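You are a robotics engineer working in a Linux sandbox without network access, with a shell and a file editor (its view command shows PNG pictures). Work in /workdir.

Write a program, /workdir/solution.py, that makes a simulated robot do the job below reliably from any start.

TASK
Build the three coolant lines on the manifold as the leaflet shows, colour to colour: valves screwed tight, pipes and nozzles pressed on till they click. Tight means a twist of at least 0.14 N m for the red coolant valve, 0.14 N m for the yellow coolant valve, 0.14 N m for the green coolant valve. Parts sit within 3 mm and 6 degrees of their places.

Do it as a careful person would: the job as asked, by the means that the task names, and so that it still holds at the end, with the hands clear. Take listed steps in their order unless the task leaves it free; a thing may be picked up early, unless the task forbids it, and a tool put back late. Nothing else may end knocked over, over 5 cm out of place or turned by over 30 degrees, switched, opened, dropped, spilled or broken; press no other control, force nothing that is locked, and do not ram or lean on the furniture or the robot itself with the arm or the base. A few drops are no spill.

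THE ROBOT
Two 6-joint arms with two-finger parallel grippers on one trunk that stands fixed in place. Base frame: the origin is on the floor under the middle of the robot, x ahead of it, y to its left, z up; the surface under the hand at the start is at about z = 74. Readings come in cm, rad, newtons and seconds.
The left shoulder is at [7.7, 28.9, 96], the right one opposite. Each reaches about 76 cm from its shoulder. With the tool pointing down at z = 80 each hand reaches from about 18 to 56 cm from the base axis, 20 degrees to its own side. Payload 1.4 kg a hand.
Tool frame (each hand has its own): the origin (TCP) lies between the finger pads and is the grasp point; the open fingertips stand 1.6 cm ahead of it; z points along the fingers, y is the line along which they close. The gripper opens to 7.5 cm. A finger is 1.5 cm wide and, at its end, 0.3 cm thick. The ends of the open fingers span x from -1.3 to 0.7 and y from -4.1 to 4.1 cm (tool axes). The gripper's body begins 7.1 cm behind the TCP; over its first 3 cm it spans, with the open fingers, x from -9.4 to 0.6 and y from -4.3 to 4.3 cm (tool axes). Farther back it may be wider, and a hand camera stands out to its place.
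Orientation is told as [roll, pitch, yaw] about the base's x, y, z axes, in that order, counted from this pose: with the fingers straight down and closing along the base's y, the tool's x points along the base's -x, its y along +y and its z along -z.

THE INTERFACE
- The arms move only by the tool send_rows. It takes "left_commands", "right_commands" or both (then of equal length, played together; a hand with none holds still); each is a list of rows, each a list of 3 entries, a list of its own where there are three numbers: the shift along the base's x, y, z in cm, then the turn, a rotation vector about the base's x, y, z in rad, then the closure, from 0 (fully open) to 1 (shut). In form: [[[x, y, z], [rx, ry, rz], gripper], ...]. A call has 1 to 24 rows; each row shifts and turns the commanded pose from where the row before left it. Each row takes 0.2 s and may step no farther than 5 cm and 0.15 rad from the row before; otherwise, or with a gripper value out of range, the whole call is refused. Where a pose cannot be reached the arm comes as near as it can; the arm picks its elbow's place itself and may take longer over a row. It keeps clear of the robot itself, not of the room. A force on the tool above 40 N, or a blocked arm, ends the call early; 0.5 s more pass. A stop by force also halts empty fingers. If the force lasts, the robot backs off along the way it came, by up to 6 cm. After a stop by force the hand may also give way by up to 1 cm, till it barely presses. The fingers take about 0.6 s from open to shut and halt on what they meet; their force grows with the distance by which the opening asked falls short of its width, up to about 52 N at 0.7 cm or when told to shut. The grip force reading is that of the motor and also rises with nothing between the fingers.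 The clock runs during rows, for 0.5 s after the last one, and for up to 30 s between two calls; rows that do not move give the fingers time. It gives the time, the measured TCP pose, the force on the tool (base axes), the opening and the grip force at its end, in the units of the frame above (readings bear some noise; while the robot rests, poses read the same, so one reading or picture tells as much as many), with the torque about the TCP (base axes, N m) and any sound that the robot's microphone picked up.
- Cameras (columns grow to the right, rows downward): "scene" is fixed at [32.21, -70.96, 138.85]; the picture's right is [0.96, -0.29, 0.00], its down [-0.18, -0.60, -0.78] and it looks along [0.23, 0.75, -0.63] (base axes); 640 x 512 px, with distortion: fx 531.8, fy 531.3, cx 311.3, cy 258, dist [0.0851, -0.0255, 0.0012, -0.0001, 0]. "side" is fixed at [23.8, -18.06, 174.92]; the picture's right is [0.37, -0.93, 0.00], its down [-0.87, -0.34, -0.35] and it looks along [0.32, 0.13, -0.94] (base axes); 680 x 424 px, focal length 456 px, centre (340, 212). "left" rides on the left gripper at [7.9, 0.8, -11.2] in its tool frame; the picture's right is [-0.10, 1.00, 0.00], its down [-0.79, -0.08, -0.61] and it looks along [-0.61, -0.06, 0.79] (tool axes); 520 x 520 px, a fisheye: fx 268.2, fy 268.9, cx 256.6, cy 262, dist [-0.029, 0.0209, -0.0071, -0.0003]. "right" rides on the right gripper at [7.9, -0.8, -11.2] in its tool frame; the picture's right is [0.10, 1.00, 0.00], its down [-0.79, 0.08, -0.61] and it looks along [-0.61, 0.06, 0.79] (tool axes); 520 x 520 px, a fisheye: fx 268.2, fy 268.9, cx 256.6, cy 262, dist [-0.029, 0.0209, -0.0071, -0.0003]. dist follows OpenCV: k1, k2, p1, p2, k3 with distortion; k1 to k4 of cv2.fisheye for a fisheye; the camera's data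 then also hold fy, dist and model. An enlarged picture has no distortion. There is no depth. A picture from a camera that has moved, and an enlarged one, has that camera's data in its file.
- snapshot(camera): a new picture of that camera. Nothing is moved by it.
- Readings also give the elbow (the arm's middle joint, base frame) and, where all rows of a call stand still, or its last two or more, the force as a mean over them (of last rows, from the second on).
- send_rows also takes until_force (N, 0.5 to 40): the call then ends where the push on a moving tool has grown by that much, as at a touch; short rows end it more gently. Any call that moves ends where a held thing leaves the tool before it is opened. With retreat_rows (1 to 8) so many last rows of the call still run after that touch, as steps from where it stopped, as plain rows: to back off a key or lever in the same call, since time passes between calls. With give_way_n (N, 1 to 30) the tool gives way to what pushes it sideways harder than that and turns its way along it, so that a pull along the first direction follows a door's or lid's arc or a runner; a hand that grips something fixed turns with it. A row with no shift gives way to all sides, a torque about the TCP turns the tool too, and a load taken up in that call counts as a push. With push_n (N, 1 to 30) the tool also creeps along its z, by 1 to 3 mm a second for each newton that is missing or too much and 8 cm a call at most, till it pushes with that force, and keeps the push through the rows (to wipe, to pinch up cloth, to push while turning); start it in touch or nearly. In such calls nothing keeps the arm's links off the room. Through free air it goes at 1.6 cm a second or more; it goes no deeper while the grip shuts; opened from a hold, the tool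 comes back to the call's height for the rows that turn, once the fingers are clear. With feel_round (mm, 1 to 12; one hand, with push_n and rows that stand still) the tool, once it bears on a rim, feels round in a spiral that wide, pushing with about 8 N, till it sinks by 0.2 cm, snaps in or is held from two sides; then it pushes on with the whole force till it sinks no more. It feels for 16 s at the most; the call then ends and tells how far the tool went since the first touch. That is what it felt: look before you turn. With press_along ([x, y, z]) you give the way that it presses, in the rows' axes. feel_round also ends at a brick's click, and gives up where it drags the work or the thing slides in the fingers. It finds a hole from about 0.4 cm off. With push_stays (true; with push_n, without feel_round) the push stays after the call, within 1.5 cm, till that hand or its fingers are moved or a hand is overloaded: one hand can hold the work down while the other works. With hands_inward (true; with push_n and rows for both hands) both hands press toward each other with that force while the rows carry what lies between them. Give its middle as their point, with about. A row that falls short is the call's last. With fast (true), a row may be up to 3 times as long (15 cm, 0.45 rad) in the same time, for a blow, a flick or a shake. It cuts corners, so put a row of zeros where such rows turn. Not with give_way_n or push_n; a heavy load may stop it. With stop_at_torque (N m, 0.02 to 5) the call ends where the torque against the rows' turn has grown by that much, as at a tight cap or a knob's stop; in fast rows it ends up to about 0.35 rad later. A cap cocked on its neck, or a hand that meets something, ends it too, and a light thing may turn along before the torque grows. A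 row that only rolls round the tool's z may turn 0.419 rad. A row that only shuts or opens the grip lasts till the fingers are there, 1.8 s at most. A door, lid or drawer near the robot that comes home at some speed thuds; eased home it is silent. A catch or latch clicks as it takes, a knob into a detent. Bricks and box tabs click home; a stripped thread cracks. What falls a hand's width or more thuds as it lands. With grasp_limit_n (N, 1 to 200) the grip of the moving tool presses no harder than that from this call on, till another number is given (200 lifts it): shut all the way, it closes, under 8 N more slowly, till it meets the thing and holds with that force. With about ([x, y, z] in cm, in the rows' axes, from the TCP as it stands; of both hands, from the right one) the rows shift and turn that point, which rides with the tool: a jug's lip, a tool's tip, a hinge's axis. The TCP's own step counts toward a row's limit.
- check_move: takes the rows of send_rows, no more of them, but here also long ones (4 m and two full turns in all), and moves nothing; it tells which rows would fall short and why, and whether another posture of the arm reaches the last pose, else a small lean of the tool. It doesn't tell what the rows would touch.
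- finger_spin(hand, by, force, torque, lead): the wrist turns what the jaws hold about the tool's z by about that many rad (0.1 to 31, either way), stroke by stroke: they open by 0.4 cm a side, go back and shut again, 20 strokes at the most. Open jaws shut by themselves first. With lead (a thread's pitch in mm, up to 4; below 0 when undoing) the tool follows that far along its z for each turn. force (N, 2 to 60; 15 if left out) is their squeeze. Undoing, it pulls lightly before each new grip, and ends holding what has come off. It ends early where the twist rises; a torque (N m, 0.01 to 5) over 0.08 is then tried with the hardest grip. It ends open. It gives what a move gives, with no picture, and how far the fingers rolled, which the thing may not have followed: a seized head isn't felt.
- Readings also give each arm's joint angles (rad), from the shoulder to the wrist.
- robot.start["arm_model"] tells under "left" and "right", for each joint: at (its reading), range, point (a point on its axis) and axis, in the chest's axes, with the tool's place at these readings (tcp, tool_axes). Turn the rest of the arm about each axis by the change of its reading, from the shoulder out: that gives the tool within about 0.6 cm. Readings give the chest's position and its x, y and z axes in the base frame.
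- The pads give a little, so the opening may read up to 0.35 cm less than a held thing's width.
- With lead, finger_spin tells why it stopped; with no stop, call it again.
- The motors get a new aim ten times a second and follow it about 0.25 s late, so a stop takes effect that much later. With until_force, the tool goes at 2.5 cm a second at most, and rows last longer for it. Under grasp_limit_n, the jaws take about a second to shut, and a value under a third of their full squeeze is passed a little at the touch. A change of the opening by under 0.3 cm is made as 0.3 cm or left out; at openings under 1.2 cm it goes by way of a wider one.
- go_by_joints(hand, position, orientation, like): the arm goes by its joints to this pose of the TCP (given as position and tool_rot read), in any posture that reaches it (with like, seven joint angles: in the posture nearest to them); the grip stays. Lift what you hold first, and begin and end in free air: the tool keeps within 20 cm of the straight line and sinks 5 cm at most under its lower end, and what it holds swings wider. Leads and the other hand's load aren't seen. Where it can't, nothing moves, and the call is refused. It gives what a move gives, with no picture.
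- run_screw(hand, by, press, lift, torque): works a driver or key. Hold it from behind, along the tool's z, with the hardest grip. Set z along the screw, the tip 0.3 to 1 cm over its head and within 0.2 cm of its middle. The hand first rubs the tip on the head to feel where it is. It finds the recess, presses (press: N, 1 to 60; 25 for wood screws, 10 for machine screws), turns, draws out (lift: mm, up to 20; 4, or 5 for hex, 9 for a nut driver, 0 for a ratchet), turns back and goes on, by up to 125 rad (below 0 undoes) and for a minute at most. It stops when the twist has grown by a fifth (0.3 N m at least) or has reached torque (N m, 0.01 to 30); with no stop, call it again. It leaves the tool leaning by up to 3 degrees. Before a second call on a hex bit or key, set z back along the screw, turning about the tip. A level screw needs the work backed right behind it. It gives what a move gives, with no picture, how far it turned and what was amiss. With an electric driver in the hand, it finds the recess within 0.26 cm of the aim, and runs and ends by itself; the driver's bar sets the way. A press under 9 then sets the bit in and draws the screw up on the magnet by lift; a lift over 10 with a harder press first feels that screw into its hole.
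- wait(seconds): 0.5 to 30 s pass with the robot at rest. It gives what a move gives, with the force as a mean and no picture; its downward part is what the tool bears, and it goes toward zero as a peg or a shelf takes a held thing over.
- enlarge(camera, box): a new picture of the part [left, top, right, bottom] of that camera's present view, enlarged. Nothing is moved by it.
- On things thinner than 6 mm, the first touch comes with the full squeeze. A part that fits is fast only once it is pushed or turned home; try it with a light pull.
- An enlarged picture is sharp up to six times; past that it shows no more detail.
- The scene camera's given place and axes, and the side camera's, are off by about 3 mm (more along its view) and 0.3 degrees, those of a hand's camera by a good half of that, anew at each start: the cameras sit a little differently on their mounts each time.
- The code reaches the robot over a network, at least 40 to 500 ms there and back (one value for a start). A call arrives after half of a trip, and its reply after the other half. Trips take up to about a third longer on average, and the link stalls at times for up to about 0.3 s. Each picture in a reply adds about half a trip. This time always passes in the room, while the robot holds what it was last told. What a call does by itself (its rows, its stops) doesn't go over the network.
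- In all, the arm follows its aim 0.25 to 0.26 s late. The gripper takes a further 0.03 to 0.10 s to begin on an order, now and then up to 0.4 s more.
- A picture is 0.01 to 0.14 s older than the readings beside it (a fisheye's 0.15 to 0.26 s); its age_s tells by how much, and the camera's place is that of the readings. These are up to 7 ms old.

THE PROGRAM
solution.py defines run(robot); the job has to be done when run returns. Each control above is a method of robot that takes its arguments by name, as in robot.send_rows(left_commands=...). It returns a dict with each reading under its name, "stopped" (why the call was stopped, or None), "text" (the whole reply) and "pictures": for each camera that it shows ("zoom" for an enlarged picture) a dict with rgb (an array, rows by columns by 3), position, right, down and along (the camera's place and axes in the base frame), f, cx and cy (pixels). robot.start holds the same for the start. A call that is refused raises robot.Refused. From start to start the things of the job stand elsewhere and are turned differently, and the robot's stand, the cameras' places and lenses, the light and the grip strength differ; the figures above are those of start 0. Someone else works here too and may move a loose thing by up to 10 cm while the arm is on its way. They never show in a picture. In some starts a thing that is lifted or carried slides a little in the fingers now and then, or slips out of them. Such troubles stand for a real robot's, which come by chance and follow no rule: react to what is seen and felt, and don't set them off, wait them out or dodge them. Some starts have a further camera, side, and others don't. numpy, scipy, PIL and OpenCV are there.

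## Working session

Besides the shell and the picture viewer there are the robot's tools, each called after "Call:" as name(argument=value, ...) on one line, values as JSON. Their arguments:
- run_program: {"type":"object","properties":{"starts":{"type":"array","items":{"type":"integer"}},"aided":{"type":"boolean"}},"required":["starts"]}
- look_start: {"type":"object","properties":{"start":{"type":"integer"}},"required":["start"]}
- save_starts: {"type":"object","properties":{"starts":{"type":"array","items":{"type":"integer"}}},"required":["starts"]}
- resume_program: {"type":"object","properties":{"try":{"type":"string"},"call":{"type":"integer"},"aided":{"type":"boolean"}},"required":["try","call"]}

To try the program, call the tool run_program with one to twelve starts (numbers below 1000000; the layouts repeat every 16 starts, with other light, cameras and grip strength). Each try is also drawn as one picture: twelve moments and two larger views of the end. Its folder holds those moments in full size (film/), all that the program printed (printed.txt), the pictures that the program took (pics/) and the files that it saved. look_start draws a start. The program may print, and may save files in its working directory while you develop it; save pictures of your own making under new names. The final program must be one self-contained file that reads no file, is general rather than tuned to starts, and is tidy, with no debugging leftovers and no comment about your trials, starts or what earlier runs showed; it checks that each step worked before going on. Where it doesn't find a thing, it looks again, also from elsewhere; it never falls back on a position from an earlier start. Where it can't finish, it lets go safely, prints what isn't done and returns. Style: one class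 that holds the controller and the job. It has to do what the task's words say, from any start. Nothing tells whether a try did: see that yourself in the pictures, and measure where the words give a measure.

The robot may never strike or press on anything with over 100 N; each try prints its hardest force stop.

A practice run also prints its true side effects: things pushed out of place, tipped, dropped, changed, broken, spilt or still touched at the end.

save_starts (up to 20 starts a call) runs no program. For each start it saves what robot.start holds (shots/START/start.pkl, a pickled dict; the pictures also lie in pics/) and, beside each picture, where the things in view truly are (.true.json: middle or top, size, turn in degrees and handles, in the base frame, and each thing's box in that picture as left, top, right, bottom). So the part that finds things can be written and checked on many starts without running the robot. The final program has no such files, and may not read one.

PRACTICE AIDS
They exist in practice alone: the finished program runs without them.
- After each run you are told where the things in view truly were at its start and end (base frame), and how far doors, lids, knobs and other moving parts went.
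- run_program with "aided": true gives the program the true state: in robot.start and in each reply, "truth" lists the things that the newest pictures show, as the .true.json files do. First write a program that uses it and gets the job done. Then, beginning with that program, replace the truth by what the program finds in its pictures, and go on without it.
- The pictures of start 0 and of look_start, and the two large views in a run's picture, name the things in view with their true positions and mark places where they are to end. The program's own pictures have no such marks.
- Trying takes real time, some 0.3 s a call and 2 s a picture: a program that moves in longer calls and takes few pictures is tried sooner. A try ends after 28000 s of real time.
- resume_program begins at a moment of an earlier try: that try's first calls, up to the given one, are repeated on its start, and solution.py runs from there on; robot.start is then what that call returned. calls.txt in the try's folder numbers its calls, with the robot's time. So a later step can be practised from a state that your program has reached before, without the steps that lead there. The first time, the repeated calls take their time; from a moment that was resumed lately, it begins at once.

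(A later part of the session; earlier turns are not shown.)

Call:
run_program(starts=[348,220,359,349,243,12])

```text
start 348: the program ran to its end; ended at 341 s after 276 calls; force stops 0; side effects: none; picture: runs/073_start348/film.png
truly, at the start (base frame, cm): red coolant valve middle [47.3, 15.4, 75.5], turned -23.0 degrees; short jointed pipe middle [38.2, -35.5, 75.2], turned 160.0 degrees; red needle nozzle middle [58.9, 36.0, 74.9], turned -19.0 degrees; yellow coolant valve middle [76.2, 13.9, 75.2], turned 80.0 degrees; long jointed pipe middle [52.5, -27.4, 81.1], turned -90.0 degrees; yellow wide nozzle middle [40.0, 29.0, 75.1], turned 119.0 degrees; green coolant valve middle [62.4, 2.2, 75.2], turned 132.0 degrees; medium jointed pipe middle [52.5, -34.0, 80.1], turned -90.0 degrees; green shower nozzle middle [59.1, -15.4, 75.4], turned 14.0 degrees
truly, at the end (base frame, cm): red coolant valve middle [47.3, 15.4, 75.5], turned -23.0 degrees; short jointed pipe middle [38.2, -35.5, 75.2], turned 160.0 degrees; red needle nozzle middle [58.9, 36.0, 74.9], turned -19.0 degrees; yellow coolant valve middle [32.3, -7.5, 75.2], turned -44.0 degrees; long jointed pipe middle [25.8, 7.6, 75.2], turned -136.0 degrees; yellow wide nozzle middle [40.0, 29.0, 75.1], turned 119.0 degrees; green coolant valve middle [62.4, 2.2, 75.2], turned 132.0 degrees; medium jointed pipe middle [52.5, -34.0, 80.1], turned -90.0 degrees; green shower nozzle middle [59.1, -15.4, 75.4], turned 14.0 degrees

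start 220: the program ran to its end; ended at 284 s after 260 calls; force stops 0; side effects: none; picture: runs/073_start220/film.png
truly, at the start (base frame, cm): red coolant valve middle [47.3, 15.4, 75.5], turned -23.0 degrees; short jointed pipe middle [38.2, -35.5, 75.2], turned 160.0 degrees; red needle nozzle middle [58.9, 36.0, 74.9], turned -19.0 degrees; yellow coolant valve middle [76.2, 13.9, 75.2], turned 80.0 degrees; long jointed pipe middle [52.5, -27.4, 81.1], turned -90.0 degrees; yellow wide nozzle middle [40.0, 29.0, 75.1], turned 119.0 degrees; green coolant valve middle [62.4, 2.2, 75.2], turned 132.0 degrees; medium jointed pipe middle [52.5, -34.0, 80.1], turned -90.0 degrees; green shower nozzle middle [59.1, -15.4, 75.4], turned 14.0 degrees
truly, at the end (base frame, cm): red coolant valve middle [47.3, 15.4, 75.5], turned -23.0 degrees; short jointed pipe middle [38.2, -35.5, 75.2], turned 160.0 degrees; red needle nozzle middle [58.9, 36.0, 74.9], turned -19.0 degrees; yellow coolant valve middle [29.2, -13.1, 75.2], turned 15.0 degrees; long jointed pipe middle [28.9, 7.5, 75.2], turned -135.0 degrees; yellow wide nozzle middle [40.0, 29.0, 75.1], turned 119.0 degrees; green coolant valve middle [62.4, 2.2, 75.2], turned 132.0 degrees; medium jointed pipe middle [52.5, -34.0, 80.1], turned -90.0 degrees; green shower nozzle middle [59.1, -15.4, 75.4], turned 14.0 degrees

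start 359: the program ran to its end; ended at 448 s after 366 calls; force stops 0; side effects: none; picture: runs/073_start359/film.png
truly, at the start (base frame, cm): red coolant valve middle [55.0, 7.3, 75.5], turned 74.0 degrees; short jointed pipe middle [47.2, -31.1, 75.6], turned 106.0 degrees; red needle nozzle middle [34.9, 18.5, 74.9], turned -122.0 degrees; yellow coolant valve middle [79.3, 23.5, 75.2], turned -13.0 degrees; long jointed pipe middle [52.5, -27.4, 81.1], turned -90.0 degrees; yellow wide nozzle middle [68.0, 26.2, 75.1], turned -76.0 degrees; green coolant valve middle [68.6, 17.7, 75.2], turned -120.0 degrees; medium jointed pipe middle [52.5, -34.0, 80.1], turned -90.0 degrees; green shower nozzle middle [58.5, 24.9, 75.4], turned -128.0 degrees
truly, at the end (base frame, cm): red coolant valve middle [55.0, 7.3, 75.5], turned 74.0 degrees; short jointed pipe middle [47.2, -31.1, 75.6], turned 106.0 degrees; red needle nozzle middle [34.9, 18.5, 74.9], turned -122.0 degrees; yellow coolant valve middle [36.0, 7.2, 75.2], turned -15.0 degrees; long jointed pipe middle [35.0, 37.6, 75.2], turned -121.0 degrees; yellow wide nozzle middle [29.4, -7.7, 75.1], turned 28.0 degrees; green coolant valve middle [68.6, 17.7, 75.2], turned -120.0 degrees; medium jointed pipe middle [52.5, -34.0, 80.1], turned -90.0 degrees; green shower nozzle middle [58.5, 24.9, 75.4], turned -128.0 degrees
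The yellow valve: it can not be gripped as it lies.

start 349: the program ran to its end; ended at 282 s after 262 calls; force stops 0; side effects: none; picture: runs/073_start349/film.png
truly, at the start (base frame, cm): red coolant valve middle [54.0, 32.6, 75.2], turned -147.0 degrees; short jointed pipe middle [42.9, -44.1, 75.2], turned -52.0 degrees; red needle nozzle middle [58.1, 3.2, 74.9], turned 61.0 degrees; yellow coolant valve middle [77.4, 21.8, 75.2], turned 176.0 degrees; long jointed pipe middle [52.5, -27.4, 81.1], turned -90.0 degrees; yellow wide nozzle middle [32.9, 7.5, 75.1], turned 2.0 degrees; green coolant valve middle [47.7, 22.8, 75.5], turned 169.0 degrees; medium jointed pipe middle [52.5, -34.0, 80.1], turned -90.0 degrees; green shower nozzle middle [61.7, -15.8, 75.4], turned 98.0 degrees
truly, at the end (base frame, cm): red coolant valve middle [54.0, 32.6, 75.2], turned -147.0 degrees; short jointed pipe middle [42.9, -44.1, 75.2], turned -52.0 degrees; red needle nozzle middle [58.1, 3.2, 74.9], turned 61.0 degrees; yellow coolant valve middle [34.3, 28.5, 75.2], turned 165.0 degrees; long jointed pipe middle [28.5, -7.2, 75.2], turned -45.0 degrees; yellow wide nozzle middle [32.9, 7.5, 75.1], turned 2.0 degrees; green coolant valve middle [47.7, 22.8, 75.5], turned 169.0 degrees; medium jointed pipe middle [52.5, -34.0, 80.1], turned -90.0 degrees; green shower nozzle middle [61.7, -15.8, 75.4], turned 98.0 degrees

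start 243: the program ran to its end; ended at 350 s after 245 calls; force stops 0; side effects: none; picture: runs/073_start243/film.png
truly, at the start (base frame, cm): red coolant valve middle [44.3, -27.6, 75.2], turned -139.0 degrees; short jointed pipe middle [2.7, -53.1, 75.2], turned -112.0 degrees; red needle nozzle middle [48.1, 2.9, 74.9], turned 111.0 degrees; yellow coolant valve middle [58.3, -23.6, 75.2], turned -40.0 degrees; long jointed pipe middle [21.3, -53.0, 81.1], turned -135.0 degrees; yellow wide nozzle middle [42.4, -8.3, 75.1], turned 145.0 degrees; green coolant valve middle [73.6, -37.7, 75.2], turned -85.0 degrees; medium jointed pipe middle [16.6, -57.6, 80.1], turned -135.0 degrees; green shower nozzle middle [35.3, -49.9, 75.4], turned -88.0 degrees; leaflet middle [52.1, -55.4, 87.3], turned -134.0 degrees
truly, at the end (base frame, cm): red coolant valve middle [44.3, -27.6, 75.2], turned -139.0 degrees; short jointed pipe middle [2.7, -53.1, 75.2], turned -112.0 degrees; red needle nozzle middle [48.1, 2.9, 74.9], turned 111.0 degrees; yellow coolant valve middle [58.3, -23.6, 75.2], turned -40.0 degrees; long jointed pipe middle [21.3, -53.0, 81.1], turned -135.0 degrees; yellow wide nozzle middle [42.4, -8.3, 75.1], turned 145.0 degrees; green coolant valve middle [24.8, -7.6, 75.2], turned 32.0 degrees; medium jointed pipe middle [3.7, -71.2, 75.2], turned -89.0 degrees; green shower nozzle middle [35.3, -49.9, 75.4], turned -88.0 degrees

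start 12: the program ran to its end; ended at 280 s after 243 calls; force stops 0; side effects: none; picture: runs/073_start12/film.png
truly, at the start (base frame, cm): red coolant valve middle [47.3, 15.4, 75.5], turned -23.0 degrees; short jointed pipe middle [38.2, -35.5, 75.2], turned 160.0 degrees; red needle nozzle middle [58.9, 36.0, 74.9], turned -19.0 degrees; yellow coolant valve middle [76.2, 13.9, 75.2], turned 80.0 degrees; long jointed pipe middle [52.5, -27.4, 81.1], turned -90.0 degrees; yellow wide nozzle middle [40.0, 29.0, 75.1], turned 119.0 degrees; green coolant valve middle [62.4, 2.2, 75.2], turned 132.0 degrees; medium jointed pipe middle [52.5, -34.0, 80.1], turned -90.0 degrees; green shower nozzle middle [59.1, -15.4, 75.4], turned 14.0 degrees
truly, at the end (base frame, cm): red coolant valve middle [47.3, 15.4, 75.5], turned -23.0 degrees; short jointed pipe middle [38.2, -35.5, 75.2], turned 160.0 degrees; red needle nozzle middle [58.9, 36.0, 74.9], turned -19.0 degrees; yellow coolant valve middle [32.4, -5.1, 75.2], turned -46.0 degrees; long jointed pipe middle [28.9, 10.6, 75.2], turned -135.0 degrees; yellow wide nozzle middle [40.0, 29.0, 75.1], turned 119.0 degrees; green coolant valve middle [62.4, 2.2, 75.2], turned 132.0 degrees; medium jointed pipe middle [52.5, -34.0, 80.1], turned -90.0 degrees; green shower nozzle middle [59.1, -15.4, 75.4], turned 14.0 degrees
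```

```bash
cd /workdir/dev; for d in ../runs/073_*; do echo == $d; grep -E 'HOOK|hooked|RAKE|raked|rake plan|PICK|DRAG|PUT|TROUBLE|STOP|grip' $d/log.txt | cut -c1-190 | head -40; done
```

```text
== ../runs/073_start12
 102.6 rake plan right ('yellow', 'tilt 42') cost -10.1 stroke 4.40 way [-0.26 -0.97] tip [-0.22  2.91  2.94] lean 85 [ 33.  86.  33. -25.   4.  14.]
 102.6 rake plan left ('yellow', 'tilt 33') cost -22.3 stroke 5.00 way [-0.87 -0.5 ] tip [3.72 2.08 1.4 ] lean 88 [ -4.  79.  55. -37.  48.  30.]
 102.6 HOOK yellow valve [26.07 20.98  1.4 ] head -10 slope 0 sc 0.87 with yellow pipe [  2.53 -19.94   7.12] head -140 slope 90 sc 0.76
 102.6 PICK yellow pipe [  2.53 -19.94   7.12] head -140 slope 90 sc 0.76 len 0 left cost -3.7 open 4.1 w 2.3 foot [10.48  0.    3.26] slant 75 lean 75 q [-51.  76.  41.  -9.  -1.  -3.]
 136.6 grip True open 2.19 foot [10.31 -0.09  3.25] slant 74.2 skew -0.7 foot at [  2.33 -19.71   3.65] tilt [-0.24 -0.36]
 136.6 rake plan left ('yellow', 'tilt 43') cost -21.9 stroke 5.00 way [-0.97  0.26] tip [ 4.64 -1.81  1.76] lean 85 [-11.  79.  54. -35. -16. -48.]
 136.6 RAKE yellow valve [26.07 20.98  1.4 ] head -10 slope 0 sc 0.87 len 0
 146.5 grip True open 2.19 foot [10.31 -0.11  3.23] slant 74.4 skew -0.7 foot at [30.59 18.95  4.32] tilt [-15.35  35.59]
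 161.6 raked yellow valve [21.33 21.75  1.36] head 2 slope 1 sc 0.90
 161.6 rake plan left ('yellow', 'tilt 42') cost -22.0 stroke 5.00 way [-0.97  0.26] tip [ 5.21 -1.77  0.9 ] lean 63 [-11.  73.  47.   2. -22. -59.]
 161.6 RAKE yellow valve [21.33 21.75  1.36] head 2 slope 1 sc 0.90 len 0
 170.6 grip True open 2.18 foot [10.31 -0.2   3.21] slant 74.3 skew -0.2 foot at [26.25 20.06  3.65] tilt [-5.44 38.09]
 185.9 raked yellow valve [17.74 22.14  1.43] head 12 slope 0 sc 0.89
 185.9 rake plan left ('yellow', 'tilt 20') cost -22.3 stroke 5.00 way [-1.  0.] tip [4.66 0.15 1.88] lean 74 [-12.  59.  75. -24.  22.  25.]
 185.9 RAKE yellow valve [17.74 22.14  1.43] head 12 slope 0 sc 0.89 len 0
 196.0 grip True open 2.18 foot [10.34 -0.21  3.18] slant 74.2 skew -0.2 foot at [22.5  22.11  4.98] tilt [-11.78 -15.76]
 207.7 raked yellow valve [13.96 22.67  1.22] head 33 slope 0 sc 0.84
 207.7 rake plan left ('yellow', 'tilt 37') cost -12.4 stroke 5.00 way [-0.71  0.71] tip [ 2.45 -2.18  1.51] lean 76 [-16.  50. 105. -46.  26.  43.]
 223.4 PUT yellow pipe [-21.1   18.15   1.53] head -45 slope -0 sc 0.76
 223.4 hooked yellow valve [13.96 22.67  1.22] head 33 slope 0 sc 0.84
 224.5 PICK yellow valve [13.96 22.67  1.22] head 33 slope 0 sc 0.84 len 0 left cost 2.5 open 5.0 w 3.2 foot [ 2.3  -0.44 -0.88] slant 130 lean 40 q [-20.  76.  37.  42. -31. -47.]
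 252.3 grip True open 3.15 foot [ 2.68 -0.7  -0.16] slant 128.2 skew 0.6 foot at [11.27 21.15  3.7 ] tilt [47.87 31.46]
 268.6 PUT yellow valve [-18.02   2.99   1.46] head -135 slope -0 sc 0.83
== ../runs/073_start220
  96.0 rake plan right ('yellow', 'tilt 43') cost 1.0 stroke 4.66 way [-0.26 -0.97] tip [-1.96  3.54  2.11] lean 85 [ 40.  88.  32. -26.   8. -17.]
  96.0 rake plan left ('yellow', 'tilt 33') cost -22.3 stroke 5.00 way [-0.87 -0.5 ] tip [3.72 2.08 1.4 ] lean 88 [ -4.  79.  53. -36.  48.  30.]
  96.0 HOOK yellow valve [26.17 21.01  1.42] head -10 slope 1 sc 0.89 with yellow pipe [  2.51 -19.94   7.2 ] head 168 slope 89 sc 0.83
  96.0 PICK yellow pipe [  2.51 -19.94   7.2 ] head 168 slope 89 sc 0.83 len 0 left cost -3.8 open 4.1 w 2.3 foot [10.48  0.    3.01] slant 75 lean 75 q [-51.  77.  40.  -9.  -4.  -4.]
 128.8 grip True open 2.18 foot [10.7  -0.2   2.92] slant 75.3 skew 0.4 foot at [  2.35 -19.76   3.81] tilt [ 0.29 -0.02]
 128.8 rake plan left ('yellow', 'tilt 44') cost -21.8 stroke 5.00 way [-1.  0.] tip [ 5.   -0.65  1.87] lean 89 [-18.  81.  53. -38. -44. -47.]
 128.8 RAKE yellow valve [26.17 21.01  1.42] head -10 slope 1 sc 0.89 len 0
 139.1 grip True open 2.18 foot [10.76 -0.46  2.78] slant 75.9 skew 1.4 foot at [31.22 19.97  4.88] tilt [-28.68  27.54]
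 154.4 raked yellow valve [22.47 21.09  1.57] head -37 slope 1 sc 0.88
 154.4 rake plan left ('yellow', 'tilt 15') cost -22.3 stroke 5.00 way [-0.97 -0.26] tip [4.16 1.   1.34] lean 91 [ -6.  72.  65. -46.  28.  -1.]
 154.4 RAKE yellow valve [22.47 21.09  1.57] head -37 slope 1 sc 0.88 len 0
 163.9 grip True open 2.18 foot [10.73 -0.14  2.85] slant 75.5 skew 0.0 foot at [26.61 22.11  4.17] tilt [-13.85   5.69]
 176.2 raked yellow valve [18.4  20.35  1.64] head -38 slope 1 sc 0.89
 176.2 rake plan left ('yellow', 'tilt 20') cost -22.4 stroke 5.00 way [-0.87  0.5 ] tip [ 4.11 -2.21  1.92] lean 74 [-16.  62.  69. -20.  19.  23.]
 176.2 RAKE yellow valve [18.4  20.35  1.64] head -38 slope 1 sc 0.89 len 0
 184.3 grip True open 2.18 foot [10.75 -0.14  2.83] slant 75.3 skew 0.1 foot at [22.46 18.3   5.04] tilt [-10.88 -16.46]
 196.7 raked yellow valve [15.2  23.24  1.36] head -48 slope 1 sc 0.90
 196.7 rake plan left ('yellow', 'tilt 28') cost -22.2 stroke 5.00 way [-0.87  0.5 ] tip [ 4.27 -2.84  0.85] lean 61 [-17.  61.  61.   7. -35. -52.]
 196.7 RAKE yellow valve [15.2  23.24  1.36] head -48 slope 1 sc 0.90 len 0
 208.0 grip True open 2.18 foot [10.73 -0.12  2.84] slant 75.9 skew -0.0 foot at [19.68 20.63  4.36] tilt [-0.05 26.95]
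 219.2 raked yellow valve [12.53 24.54  1.34] head -72 slope 1 sc 0.89
 219.2 rake plan left ('yellow', 'tilt 51') cost -9.9 stroke 5.00 way [-0.26  0.97] tip [ 1.33 -5.05  2.08] lean 64 [-11.  45. 105. -28. -19. -67.]
 234.3 PUT yellow pipe [-21.15  15.01   1.57] head -45 slope -0 sc 0.83
 234.3 hooked yellow valve [12.53 24.54  1.34] head -72 slope 1 sc 0.89
 235.4 PICK yellow valve [12.53 24.54  1.34] head -72 slope 1 sc 0.89 len 0 left cost 2.0 open 5.0 w 3.2 foot [ 1.93 -0.44 -1.6 ] slant 140 lean 51 q [-3. 75. 43. 42. 46. 55.]
 262.5 grip True open 3.28 foot [ 1.83 -0.56 -1.69] slant 141.2 skew -0.3 foot at [11.43 27.1   4.74] tilt [ 17.26 -54.63]
 275.6 PUT yellow valve [-21.23  -5.93   1.22] head -75 slope -0 sc 0.86
== ../runs/073_start243
 120.7 rake plan right ('red', 'tilt 21') cost -15.7 stroke 5.00 way [-0.71 -0.71] tip [4.24 3.82 0.83] lean 75 [  2.  80.  44. -15.  29.   2.]
 120.7 rake plan right ('green', 'tilt 30') cost -20.0 stroke 5.00 way [-0.71 -0.71] tip [3.63 3.3  1.94] lean 71 [ 2. 70. 55. -8. 41. 35.]
 120.7 rake plan right ('yellow', 'tilt 38') cost -19.5 stroke 5.00 way [-0.71 -0.71] tip [4.49 2.75 0.88] lean 68 [  5.  73.  48.  -4.  22. -27.]
 120.7 HOOK green valve [28.36 28.01  1.46] head -131 slope 1 sc 0.91 with green pipe [  2.5  -26.52   6.12] head -170 slope 90 sc 0.84
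 120.7 PICK green pipe [  2.5  -26.52   6.12] head -170 slope 90 sc 0.84 len 0 right cost -4.2 open 4.1 w 2.3 foot [6.26 0.   6.46] slant 45 lean 45 q [-84.  18. 122.  48. -44. -99.]
 161.0 grip True open 2.2 foot [ 6.43 -0.03  6.46] slant 45.4 skew -0.4 foot at [  2.5  -26.51   4.64] tilt [ 0.09 -0.13]
 161.0 rake plan right ('green', 'tilt 32') cost -18.6 stroke 5.00 way [-0.87 -0.5 ] tip [3.87 2.98 2.04] lean 77 [  2.  67.  66. -26.  30.   9.]
 161.0 RAKE green valve [28.36 28.01  1.46] head -131 slope 1 sc 0.91 len 0
 175.8 grip True open 2.2 foot [ 6.42 -0.04  6.48] slant 45.4 skew -0.3 foot at [32.16 30.9   4.76] tilt [-28.16  -9.78]
 195.6 raked green valve [26.11 25.23  1.41] head -78 slope 0 sc 0.89
 195.6 rake plan right ('green', 'tilt 39') cost -18.4 stroke 5.00 way [-0.97  0.26] tip [ 4.89 -1.4   0.89] lean 67 [  3.  65.  68. -14.  29. -27.]
 195.6 RAKE green valve [26.11 25.23  1.41] head -78 slope 0 sc 0.89 len 0
 214.2 grip True open 2.2 foot [ 6.37 -0.07  6.56] slant 45.3 skew -0.2 foot at [30.9  23.88  3.95] tilt [-31.03  18.05]
 230.1 raked green valve [22.17 26.15  1.39] head -95 slope -0 sc 0.84
 230.1 rake plan right ('green', 'tilt 39') cost -17.9 stroke 5.00 way [-0.97 -0.26] tip [4.51 0.9  1.06] lean 72 [  7.  59.  85. -32.  27. -25.]
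 230.1 RAKE green valve [22.17 26.15  1.39] head -95 slope -0 sc 0.84 len 0
 239.9 grip True open 2.2 foot [ 6.44 -0.11  6.48] slant 45.6 skew 0.1 foot at [26.65 27.26  4.79] tilt [-34.84   9.12]
 259.8 raked green valve [18.   25.55  1.24] head -96 slope 1 sc 0.89
 259.8 rake plan right ('green', 'tilt 9') cost -11.3 stroke 5.00 way [-0.71  0.71] tip [ 2.05 -2.62  2.22] lean 39 [-1. 59. 51. 36. 16. 11.]
 280.7 PUT green pipe [  3.23 -45.15   1.46] head 45 slope 0 sc 0.84
 280.7 hooked green valve [18.   25.55  1.24] head -96 slope 1 sc 0.89
 282.0 PICK green valve [18.   25.55  1.24] head -96 slope 1 sc 0.89 len 0 right cost 5.5 open 4.1 w 2.3 foot [-0.48  0.    1.33] slant -60 lean 31 q [ -1.  70.  48.  34. -10. -41.]
 320.2 grip True open 2.45 foot [-0.48 -0.15  1.45] slant -58.1 skew 2.3 foot at [18.43 28.16  4.42] tilt [ -8.05 -56.7 ]
 335.3 PUT green valve [-27.02  14.71   1.39] head -15 slope 0 sc 0.73
== ../runs/073_start348
 112.5 rake plan left ('yellow', 'tilt 33') cost -22.3 stroke 5.00 way [-0.87 -0.5 ] tip [3.72 2.08 1.68] lean 88 [ -4.  79.  53. -36.  48.  30.]
 112.5 HOOK yellow valve [26.08 20.93  1.71] head -10 slope 0 sc 0.89 with yellow pipe [  2.48 -19.94   7.21] head 169 slope 89 sc 0.81
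 112.5 PICK yellow pipe [  2.48 -19.94   7.21] head 169 slope 89 sc 0.81 len 0 left cost -3.8 open 4.1 w 2.3 foot [10.48  0.    3.01] slant 75 lean 75 q [-50.  77.  40. -10.   0.  -3.]
 150.9 grip True open 2.18 foot [10.42 -0.12  3.51] slant 72.8 skew 0.3 foot at [  2.48 -20.02   3.54] tilt [-1.18  1.01]
 150.9 rake plan left ('yellow', 'tilt 44') cost -21.9 stroke 5.00 way [-0.97  0.26] tip [ 4.64 -1.81  2.17] lean 85 [-11.  78.  55. -35. -17. -48.]
 150.9 RAKE yellow valve [26.08 20.93  1.71] head -10 slope 0 sc 0.89 len 0
 161.7 grip True open 2.18 foot [10.44 -0.12  3.4 ] slant 73.6 skew 0.3 foot at [30.59 19.38  4.6 ] tilt [-16.69  35.58]
 179.0 raked yellow valve [22.53 22.09  1.84] head 14 slope 1 sc 0.90
 179.0 rake plan left ('yellow', 'tilt 22') cost -22.2 stroke 5.00 way [-1.  0.] tip [4.66 0.23 2.35] lean 90 [-22.  76.  55. -38. -28.  12.]
 179.0 RAKE yellow valve [22.53 22.09  1.84] head 14 slope 1 sc 0.90 len 0
 188.5 grip True open 2.18 foot [10.41 -0.09  3.48] slant 73.1 skew 0.2 foot at [27.19 22.64  5.25] tilt [-14.5  -16.51]
 203.5 raked yellow valve [19.18 22.51  2.1 ] head 34 slope 2 sc 0.84
 203.5 rake plan left ('yellow', 'tilt 29') cost -22.3 stroke 5.00 way [-0.5   0.87] tip [ 1.35 -3.28  1.66] lean 65 [ -6.  70.  48.   1.  17. -25.]
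 203.5 RAKE yellow valve [19.18 22.51  2.1 ] head 34 slope 2 sc 0.84 len 0
 213.1 grip True open 2.18 foot [10.43 -0.09  3.44] slant 73.1 skew 0.2 foot at [20.39 19.09  4.6 ] tilt [15.83 23.17]
 213.1 raked yellow valve [19.58 23.28  1.43] head 34 slope 0 sc 0.89
 213.1 rake plan left ('yellow', 'tilt 32') cost -22.3 stroke 5.00 way [-0.5   0.87] tip [ 1.65 -3.24  1.39] lean 58 [-16.  66.  51.  17. -35. -60.]
 213.1 RAKE yellow valve [19.58 23.28  1.43] head 34 slope 0 sc 0.89 len 0
 224.5 grip True open 2.18 foot [10.43 -0.08  3.43] slant 73.5 skew 0.1 foot at [21.05 20.07  4.23] tilt [-3.24 30.06]
 241.8 raked yellow valve [17.45 26.61  1.35] head 35 slope 1 sc 0.90
 241.8 rake plan left ('yellow', 'tilt 10') cost -22.1 stroke 5.00 way [-1.  0.] tip [ 3.8  -0.09  1.95] lean 71 [ -8.  57.  75. -18.  19.  14.]
 241.8 RAKE yellow valve [17.45 26.61  1.35] head 35 slope 1 sc 0.90 len 0
 252.7 grip True open 2.18 foot [10.45 -0.09  3.47] slant 72.9 skew 0.2 foot at [20.74 26.73  3.97] tilt [-2.28 -9.62]
 269.6 raked yellow valve [13.04 26.6   1.26] head 48 slope 1 sc 0.87
 285.1 PUT yellow pipe [-24.2   15.07   1.69] head -45 slope -0 sc 0.82
 285.1 hooked yellow valve [13.04 26.6   1.26] head 48 slope 1 sc 0.87
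 286.2 PICK yellow valve [13.04 26.6   1.26] head 48 slope 1 sc 0.87 len 0 left cost 2.6 open 5.0 w 3.2 foot [-1.41  0.44  0.19] slant -110 lean 21 q [-21.  77.  37.  60. -19. 111.]
 314.2 grip True open 3.3 foot [-1.51  0.31  0.51] slant -109.6 skew -0.0 foot at [10.95 24.62  4.38] tilt [38.81 42.04]
 332.6 PUT yellow valve [-18.13   0.21   1.16] head -135 slope 0 sc 0.87
== ../runs/073_start349
  98.6 rake plan left ('yellow', 'tilt 17') cost -22.2 stroke 5.00 way [-0.97  0.26] tip [ 3.14 -0.91  1.8 ] lean 90 [ -1.  78.  52. -41.  21.  -9.]
  98.6 HOOK yellow valve [27.87 29.3   1.35] head 86 slope 0 sc 0.85 with yellow pipe [  2.52 -19.96   7.06] head 114 slope 90 sc 0.76
  98.6 PICK yellow pipe [  2.52 -19.96   7.06] head 114 slope 90 sc 0.76 len 0 left cost -3.8 open 4.1 w 2.3 foot [10.48 -0.    3.01] slant 75 lean 75 q [-51.  77.  41. -13.  -2.  -2.]
 133.3 grip True open 2.17 foot [9.82 0.15 3.13] slant 74.4 skew -1.5 foot at [  2.31 -19.66   3.91] tilt [-0.8  -1.48]
 133.3 rake plan left ('yellow', 'tilt 12') cost -22.1 stroke 5.00 way [-0.71  0.71] tip [ 3.04 -3.12  1.64] lean 86 [ -6.  77.  51. -34.  11.  -6.]
 133.3 RAKE yellow valve [27.87 29.3   1.35] head 86 slope 0 sc 0.85 len 0
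 144.0 grip True open 2.17 foot [9.87 0.12 3.  ] slant 75.0 skew -1.3 foot at [30.46 26.25  4.  ] tilt [-8.55  6.08]
 155.5 raked yellow valve [25.71 31.47  1.24] head 45 slope 1 sc 0.88
 155.5 rake plan left ('yellow', 'tilt 14') cost -22.3 stroke 5.00 way [-1.  0.] tip [3.73 0.1  1.39] lean 81 [ -8.  72.  56. -30.  -6.   9.]
 155.5 RAKE yellow valve [25.71 31.47  1.24] head 45 slope 1 sc 0.88 len 0
 162.9 grip True open 2.17 foot [9.81 0.08 3.17] slant 74.3 skew -1.1 foot at [29.57 31.64  4.17] tilt [ -7.02 -11.57]
 176.6 raked yellow valve [22.3  32.37  1.23] head 57 slope 1 sc 0.87
 176.6 rake plan left ('yellow', 'tilt 29') cost -22.3 stroke 5.00 way [-0.97 -0.26] tip [3.4  1.12 2.01] lean 76 [-14.  70.  56. -21. -22.  21.]
 176.6 RAKE yellow valve [22.3  32.37  1.23] head 57 slope 1 sc 0.87 len 0
 184.1 grip True open 2.17 foot [9.82 0.05 3.12] slant 74.6 skew -1.0 foot at [25.74 33.4   4.97] tilt [  1.31 -27.49]
 200.4 raked yellow valve [17.95 31.41  1.24] head 73 slope 0 sc 0.87
 200.4 rake plan left ('yellow', 'tilt 14') cost -21.8 stroke 5.00 way [-0.87  0.5 ] tip [ 2.8  -1.6   1.29] lean 60 [-7. 62. 59. -2.  0. -4.]
 200.4 RAKE yellow valve [17.95 31.41  1.24] head 73 slope 0 sc 0.87 len 0
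 208.9 grip True open 2.17 foot [9.82 0.   3.17] slant 74.3 skew -0.6 foot at [20.65 29.76  4.01] tilt [14.26 -0.03]
 219.4 raked yellow valve [14.61 33.36  1.39] head 56 slope -3 sc 0.89
 219.4 rake plan left ('yellow', 'tilt 42') cost -6.6 stroke 5.00 way [-0.87  0.5 ] tip [ 2.77 -1.45  1.18] lean 65 [-21.  70.  53.   0. -39.  19.]
 234.8 PUT yellow pipe [-20.93  -0.08   1.89] head 45 slope -0 sc 0.74
 234.8 hooked yellow valve [14.61 33.36  1.39] head 56 slope -3 sc 0.89
 235.8 PICK yellow valve [14.61 33.36  1.39] head 56 slope -3 sc 0.89 len 0 left cost 3.8 open 7.4 w 5.6 foot [ 0.   -2.8   1.05] slant 142 lean 40 q [ 0. 64. 63. 19. 23. 25.]
 262.4 grip True open 5.47 foot [ 0.18 -2.89  0.97] slant -178.8 skew 88.7 foot at [12.6  30.97  5.1 ] tilt [33.19 46.46]
 274.5 PUT yellow valve [-14.97  35.96   1.39] head 75 slope -0 sc 0.84
== ../runs/073_start359
 111.3 rake plan left ('yellow', 'tilt 52') cost -22.0 stroke 5.00 way [-0.97  0.26] tip [ 4.69 -1.02  1.39] lean 83 [  1.  77.  58. -37.  56.  64.]
 111.3 HOOK yellow valve [28.89 31.12  1.44] head -103 slope 1 sc 0.91 with yellow pipe [  2.51 -19.94   7.16] head 169 slope 90 sc 0.82
 111.3 PICK yellow pipe [  2.51 -19.94   7.16] head 169 slope 90 sc 0.82 len 0 left cost -3.8 open 4.1 w 2.3 foot [10.48 -0.    3.01] slant 75 lean 75 q [-51.  72.  48. -20.   5.   2.]
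 153.2 grip True open 2.18 foot [10.26  0.02  3.33] slant 73.8 skew -0.2 foot at [  2.48 -19.81   3.35] tilt [-0.86 -0.11]
 153.2 rake plan left ('yellow', 'tilt 30') cost -22.0 stroke 5.00 way [-0.87  0.5 ] tip [ 3.79 -2.06  1.09] lean 77 [ -4.  75.  47. -20.  37.  42.]
 153.2 RAKE yellow valve [28.89 31.12  1.44] head -103 slope 1 sc 0.91 len 0
 165.8 grip True open 2.18 foot [10.28  0.05  3.37] slant 72.9 skew -0.3 foot at [32.87 29.28  4.41] tilt [-22.91 -17.21]
 179.1 raked yellow valve [26.21 33.58  1.23] head -118 slope 3 sc 0.68
 179.1 rake plan left ('yellow', 'tilt 35') cost -18.9 stroke 5.00 way [-0.71 -0.71] tip [3.19 2.86 2.03] lean 67 [ -2.  65.  59. -10. -35. -53.]
 179.1 RAKE yellow valve [26.21 33.58  1.23] head -118 slope 3 sc 0.68 len 0
 191.9 grip True open 2.18 foot [10.28  0.05  3.3 ] slant 73.8 skew -0.3 foot at [29.07 36.22  4.85] tilt [-17.18  28.17]
 205.1 raked yellow valve [23.21 31.12  1.49] head -102 slope 3 sc 0.45
 205.1 rake plan left ('yellow', 'tilt 4') cost -10.4 stroke 5.00 way [-0.71  0.71] tip [ 3.04 -3.15  0.82] lean 70 [ -6.  65.  59. -18.  10.   2.]
 205.1 RAKE yellow valve [23.21 31.12  1.49] head -102 slope 3 sc 0.45 len 0
 215.6 grip True open 2.18 foot [10.28  0.04  3.32] slant 73.8 skew -0.3 foot at [26.28 28.05  3.77] tilt [3.97 1.97]
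 232.7 raked yellow valve [20.77 33.46  1.95] head -104 slope 1 sc 0.92
 247.7 PUT yellow pipe [-15.03  45.     1.91] head 15 slope -0 sc 0.67
 247.7 hooked yellow valve [20.77 33.46  1.95] head -104 slope 1 sc 0.92
 248.8 PICK yellow valve [20.77 33.46  1.95] head -104 slope 1 sc 0.92 len 0 left cost 3.7 open 7.4 w 5.6 foot [-0.    2.8   1.05] slant 136 lean 40 q [-2. 72. 45. 20.  9. 10.]
 259.1 TROUBLE yellow valve RuntimeError('it can not be gripped as it lies')
 268.9 PICK yellow nozzle [17.97 33.73  1.17] head -78 slope -9 sc 0.94 len 0 left cost 5.5 open 4.2 w 2.4 foot [-0.38  0.    0.91] slant -110 lean 26 q [  5.  68.  56.  28.   9. -92.]
 299.9 grip True open 2.21 foot [-0.59 -0.03  1.63] slant -104.0 skew 2.2 foot at [17.71 35.42  4.26] tilt [  7.83 -56.47]
 319.9 PUT yellow nozzle [-21.11  -0.16   1.37] head 75 slope -12 sc 0.94
 321.0 rake plan left ('yellow', 'tilt 12') cost -22.1 stroke 5.00 way [-1.  0.] tip [4.13 0.12 1.41] lean 76 [  4.  58.  76. -33.  28.   4.]
 321.0 HOOK yellow valve [21.31 33.64  1.44] head -105 slope 1 sc 0.85 with yellow pipe [-15.03  45.     1.91] head 15 slope -0 sc 0.67
 321.0 PICK yellow pipe [-15.03  45.     1.91] head 15 slope -0 sc 0.67 len 0 left cost -4.1 open 4.1 w 2.3 foot [9.83 0.   4.79] slant 65 lean 25 q [15. 63. 70. 69. -0.  1.]
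 348.5 grip True open 2.21 foot [ 9.39 -0.2   5.6 ] slant 64.3 skew 0.9 foot at [-20.83  42.94   4.96] tilt [55.15 15.53]
 348.5 rake plan left ('yellow', 'tilt 30') cost -22.1 stroke 5.00 way [-1.  0.] tip [4.14 0.38 1.55] lean 64 [ -6.  54.  79. -21.  15.  43.]
 348.5 RAKE yellow valve [21.31 33.64  1.44] head -105 slope 1 sc 0.85 len 0
 360.7 grip True open 2.21 foot [ 9.37 -0.16  5.66] slant 64.1 skew 0.8 foot at [25.71 33.88  5.14] tilt [-14.81 -24.43]
 375.3 raked yellow valve [16.61 33.3   1.6 ] head -83 slope -1 sc 0.89
 375.3 rake plan left ('yellow', 'tilt 21') cost -18.1 stroke 5.00 way [-0.5   0.87] tip [ 2.57 -4.27  0.83] lean 70 [-13.  45. 100. -35. -34. -34.]
 392.3 PUT yellow pipe [-15.04  45.14   1.4 ] head -30 slope -0 sc 0.86
 392.3 hooked yellow valve [16.61 33.3   1.6 ] head -83 slope -1 sc 0.89
 393.5 PICK yellow valve [16.61 33.3   1.6 ] head -83 slope -1 sc 0.89 len 0 left cost 3.4 open 7.4 w 5.6 foot [0.  2.8 0.7] slant 132 lean 40 q [-6. 61. 69.  7. -9. -8.]
 425.0 grip True open 5.5 foot [0.41 2.8  0.19] slant 165.4 skew -88.4 foot at [15.83 36.28  4.75] tilt [  5.97 -56.98]
 439.0 PUT yellow valve [-15.02  15.1    1.42] head -105 slope 0 sc 0.90
```

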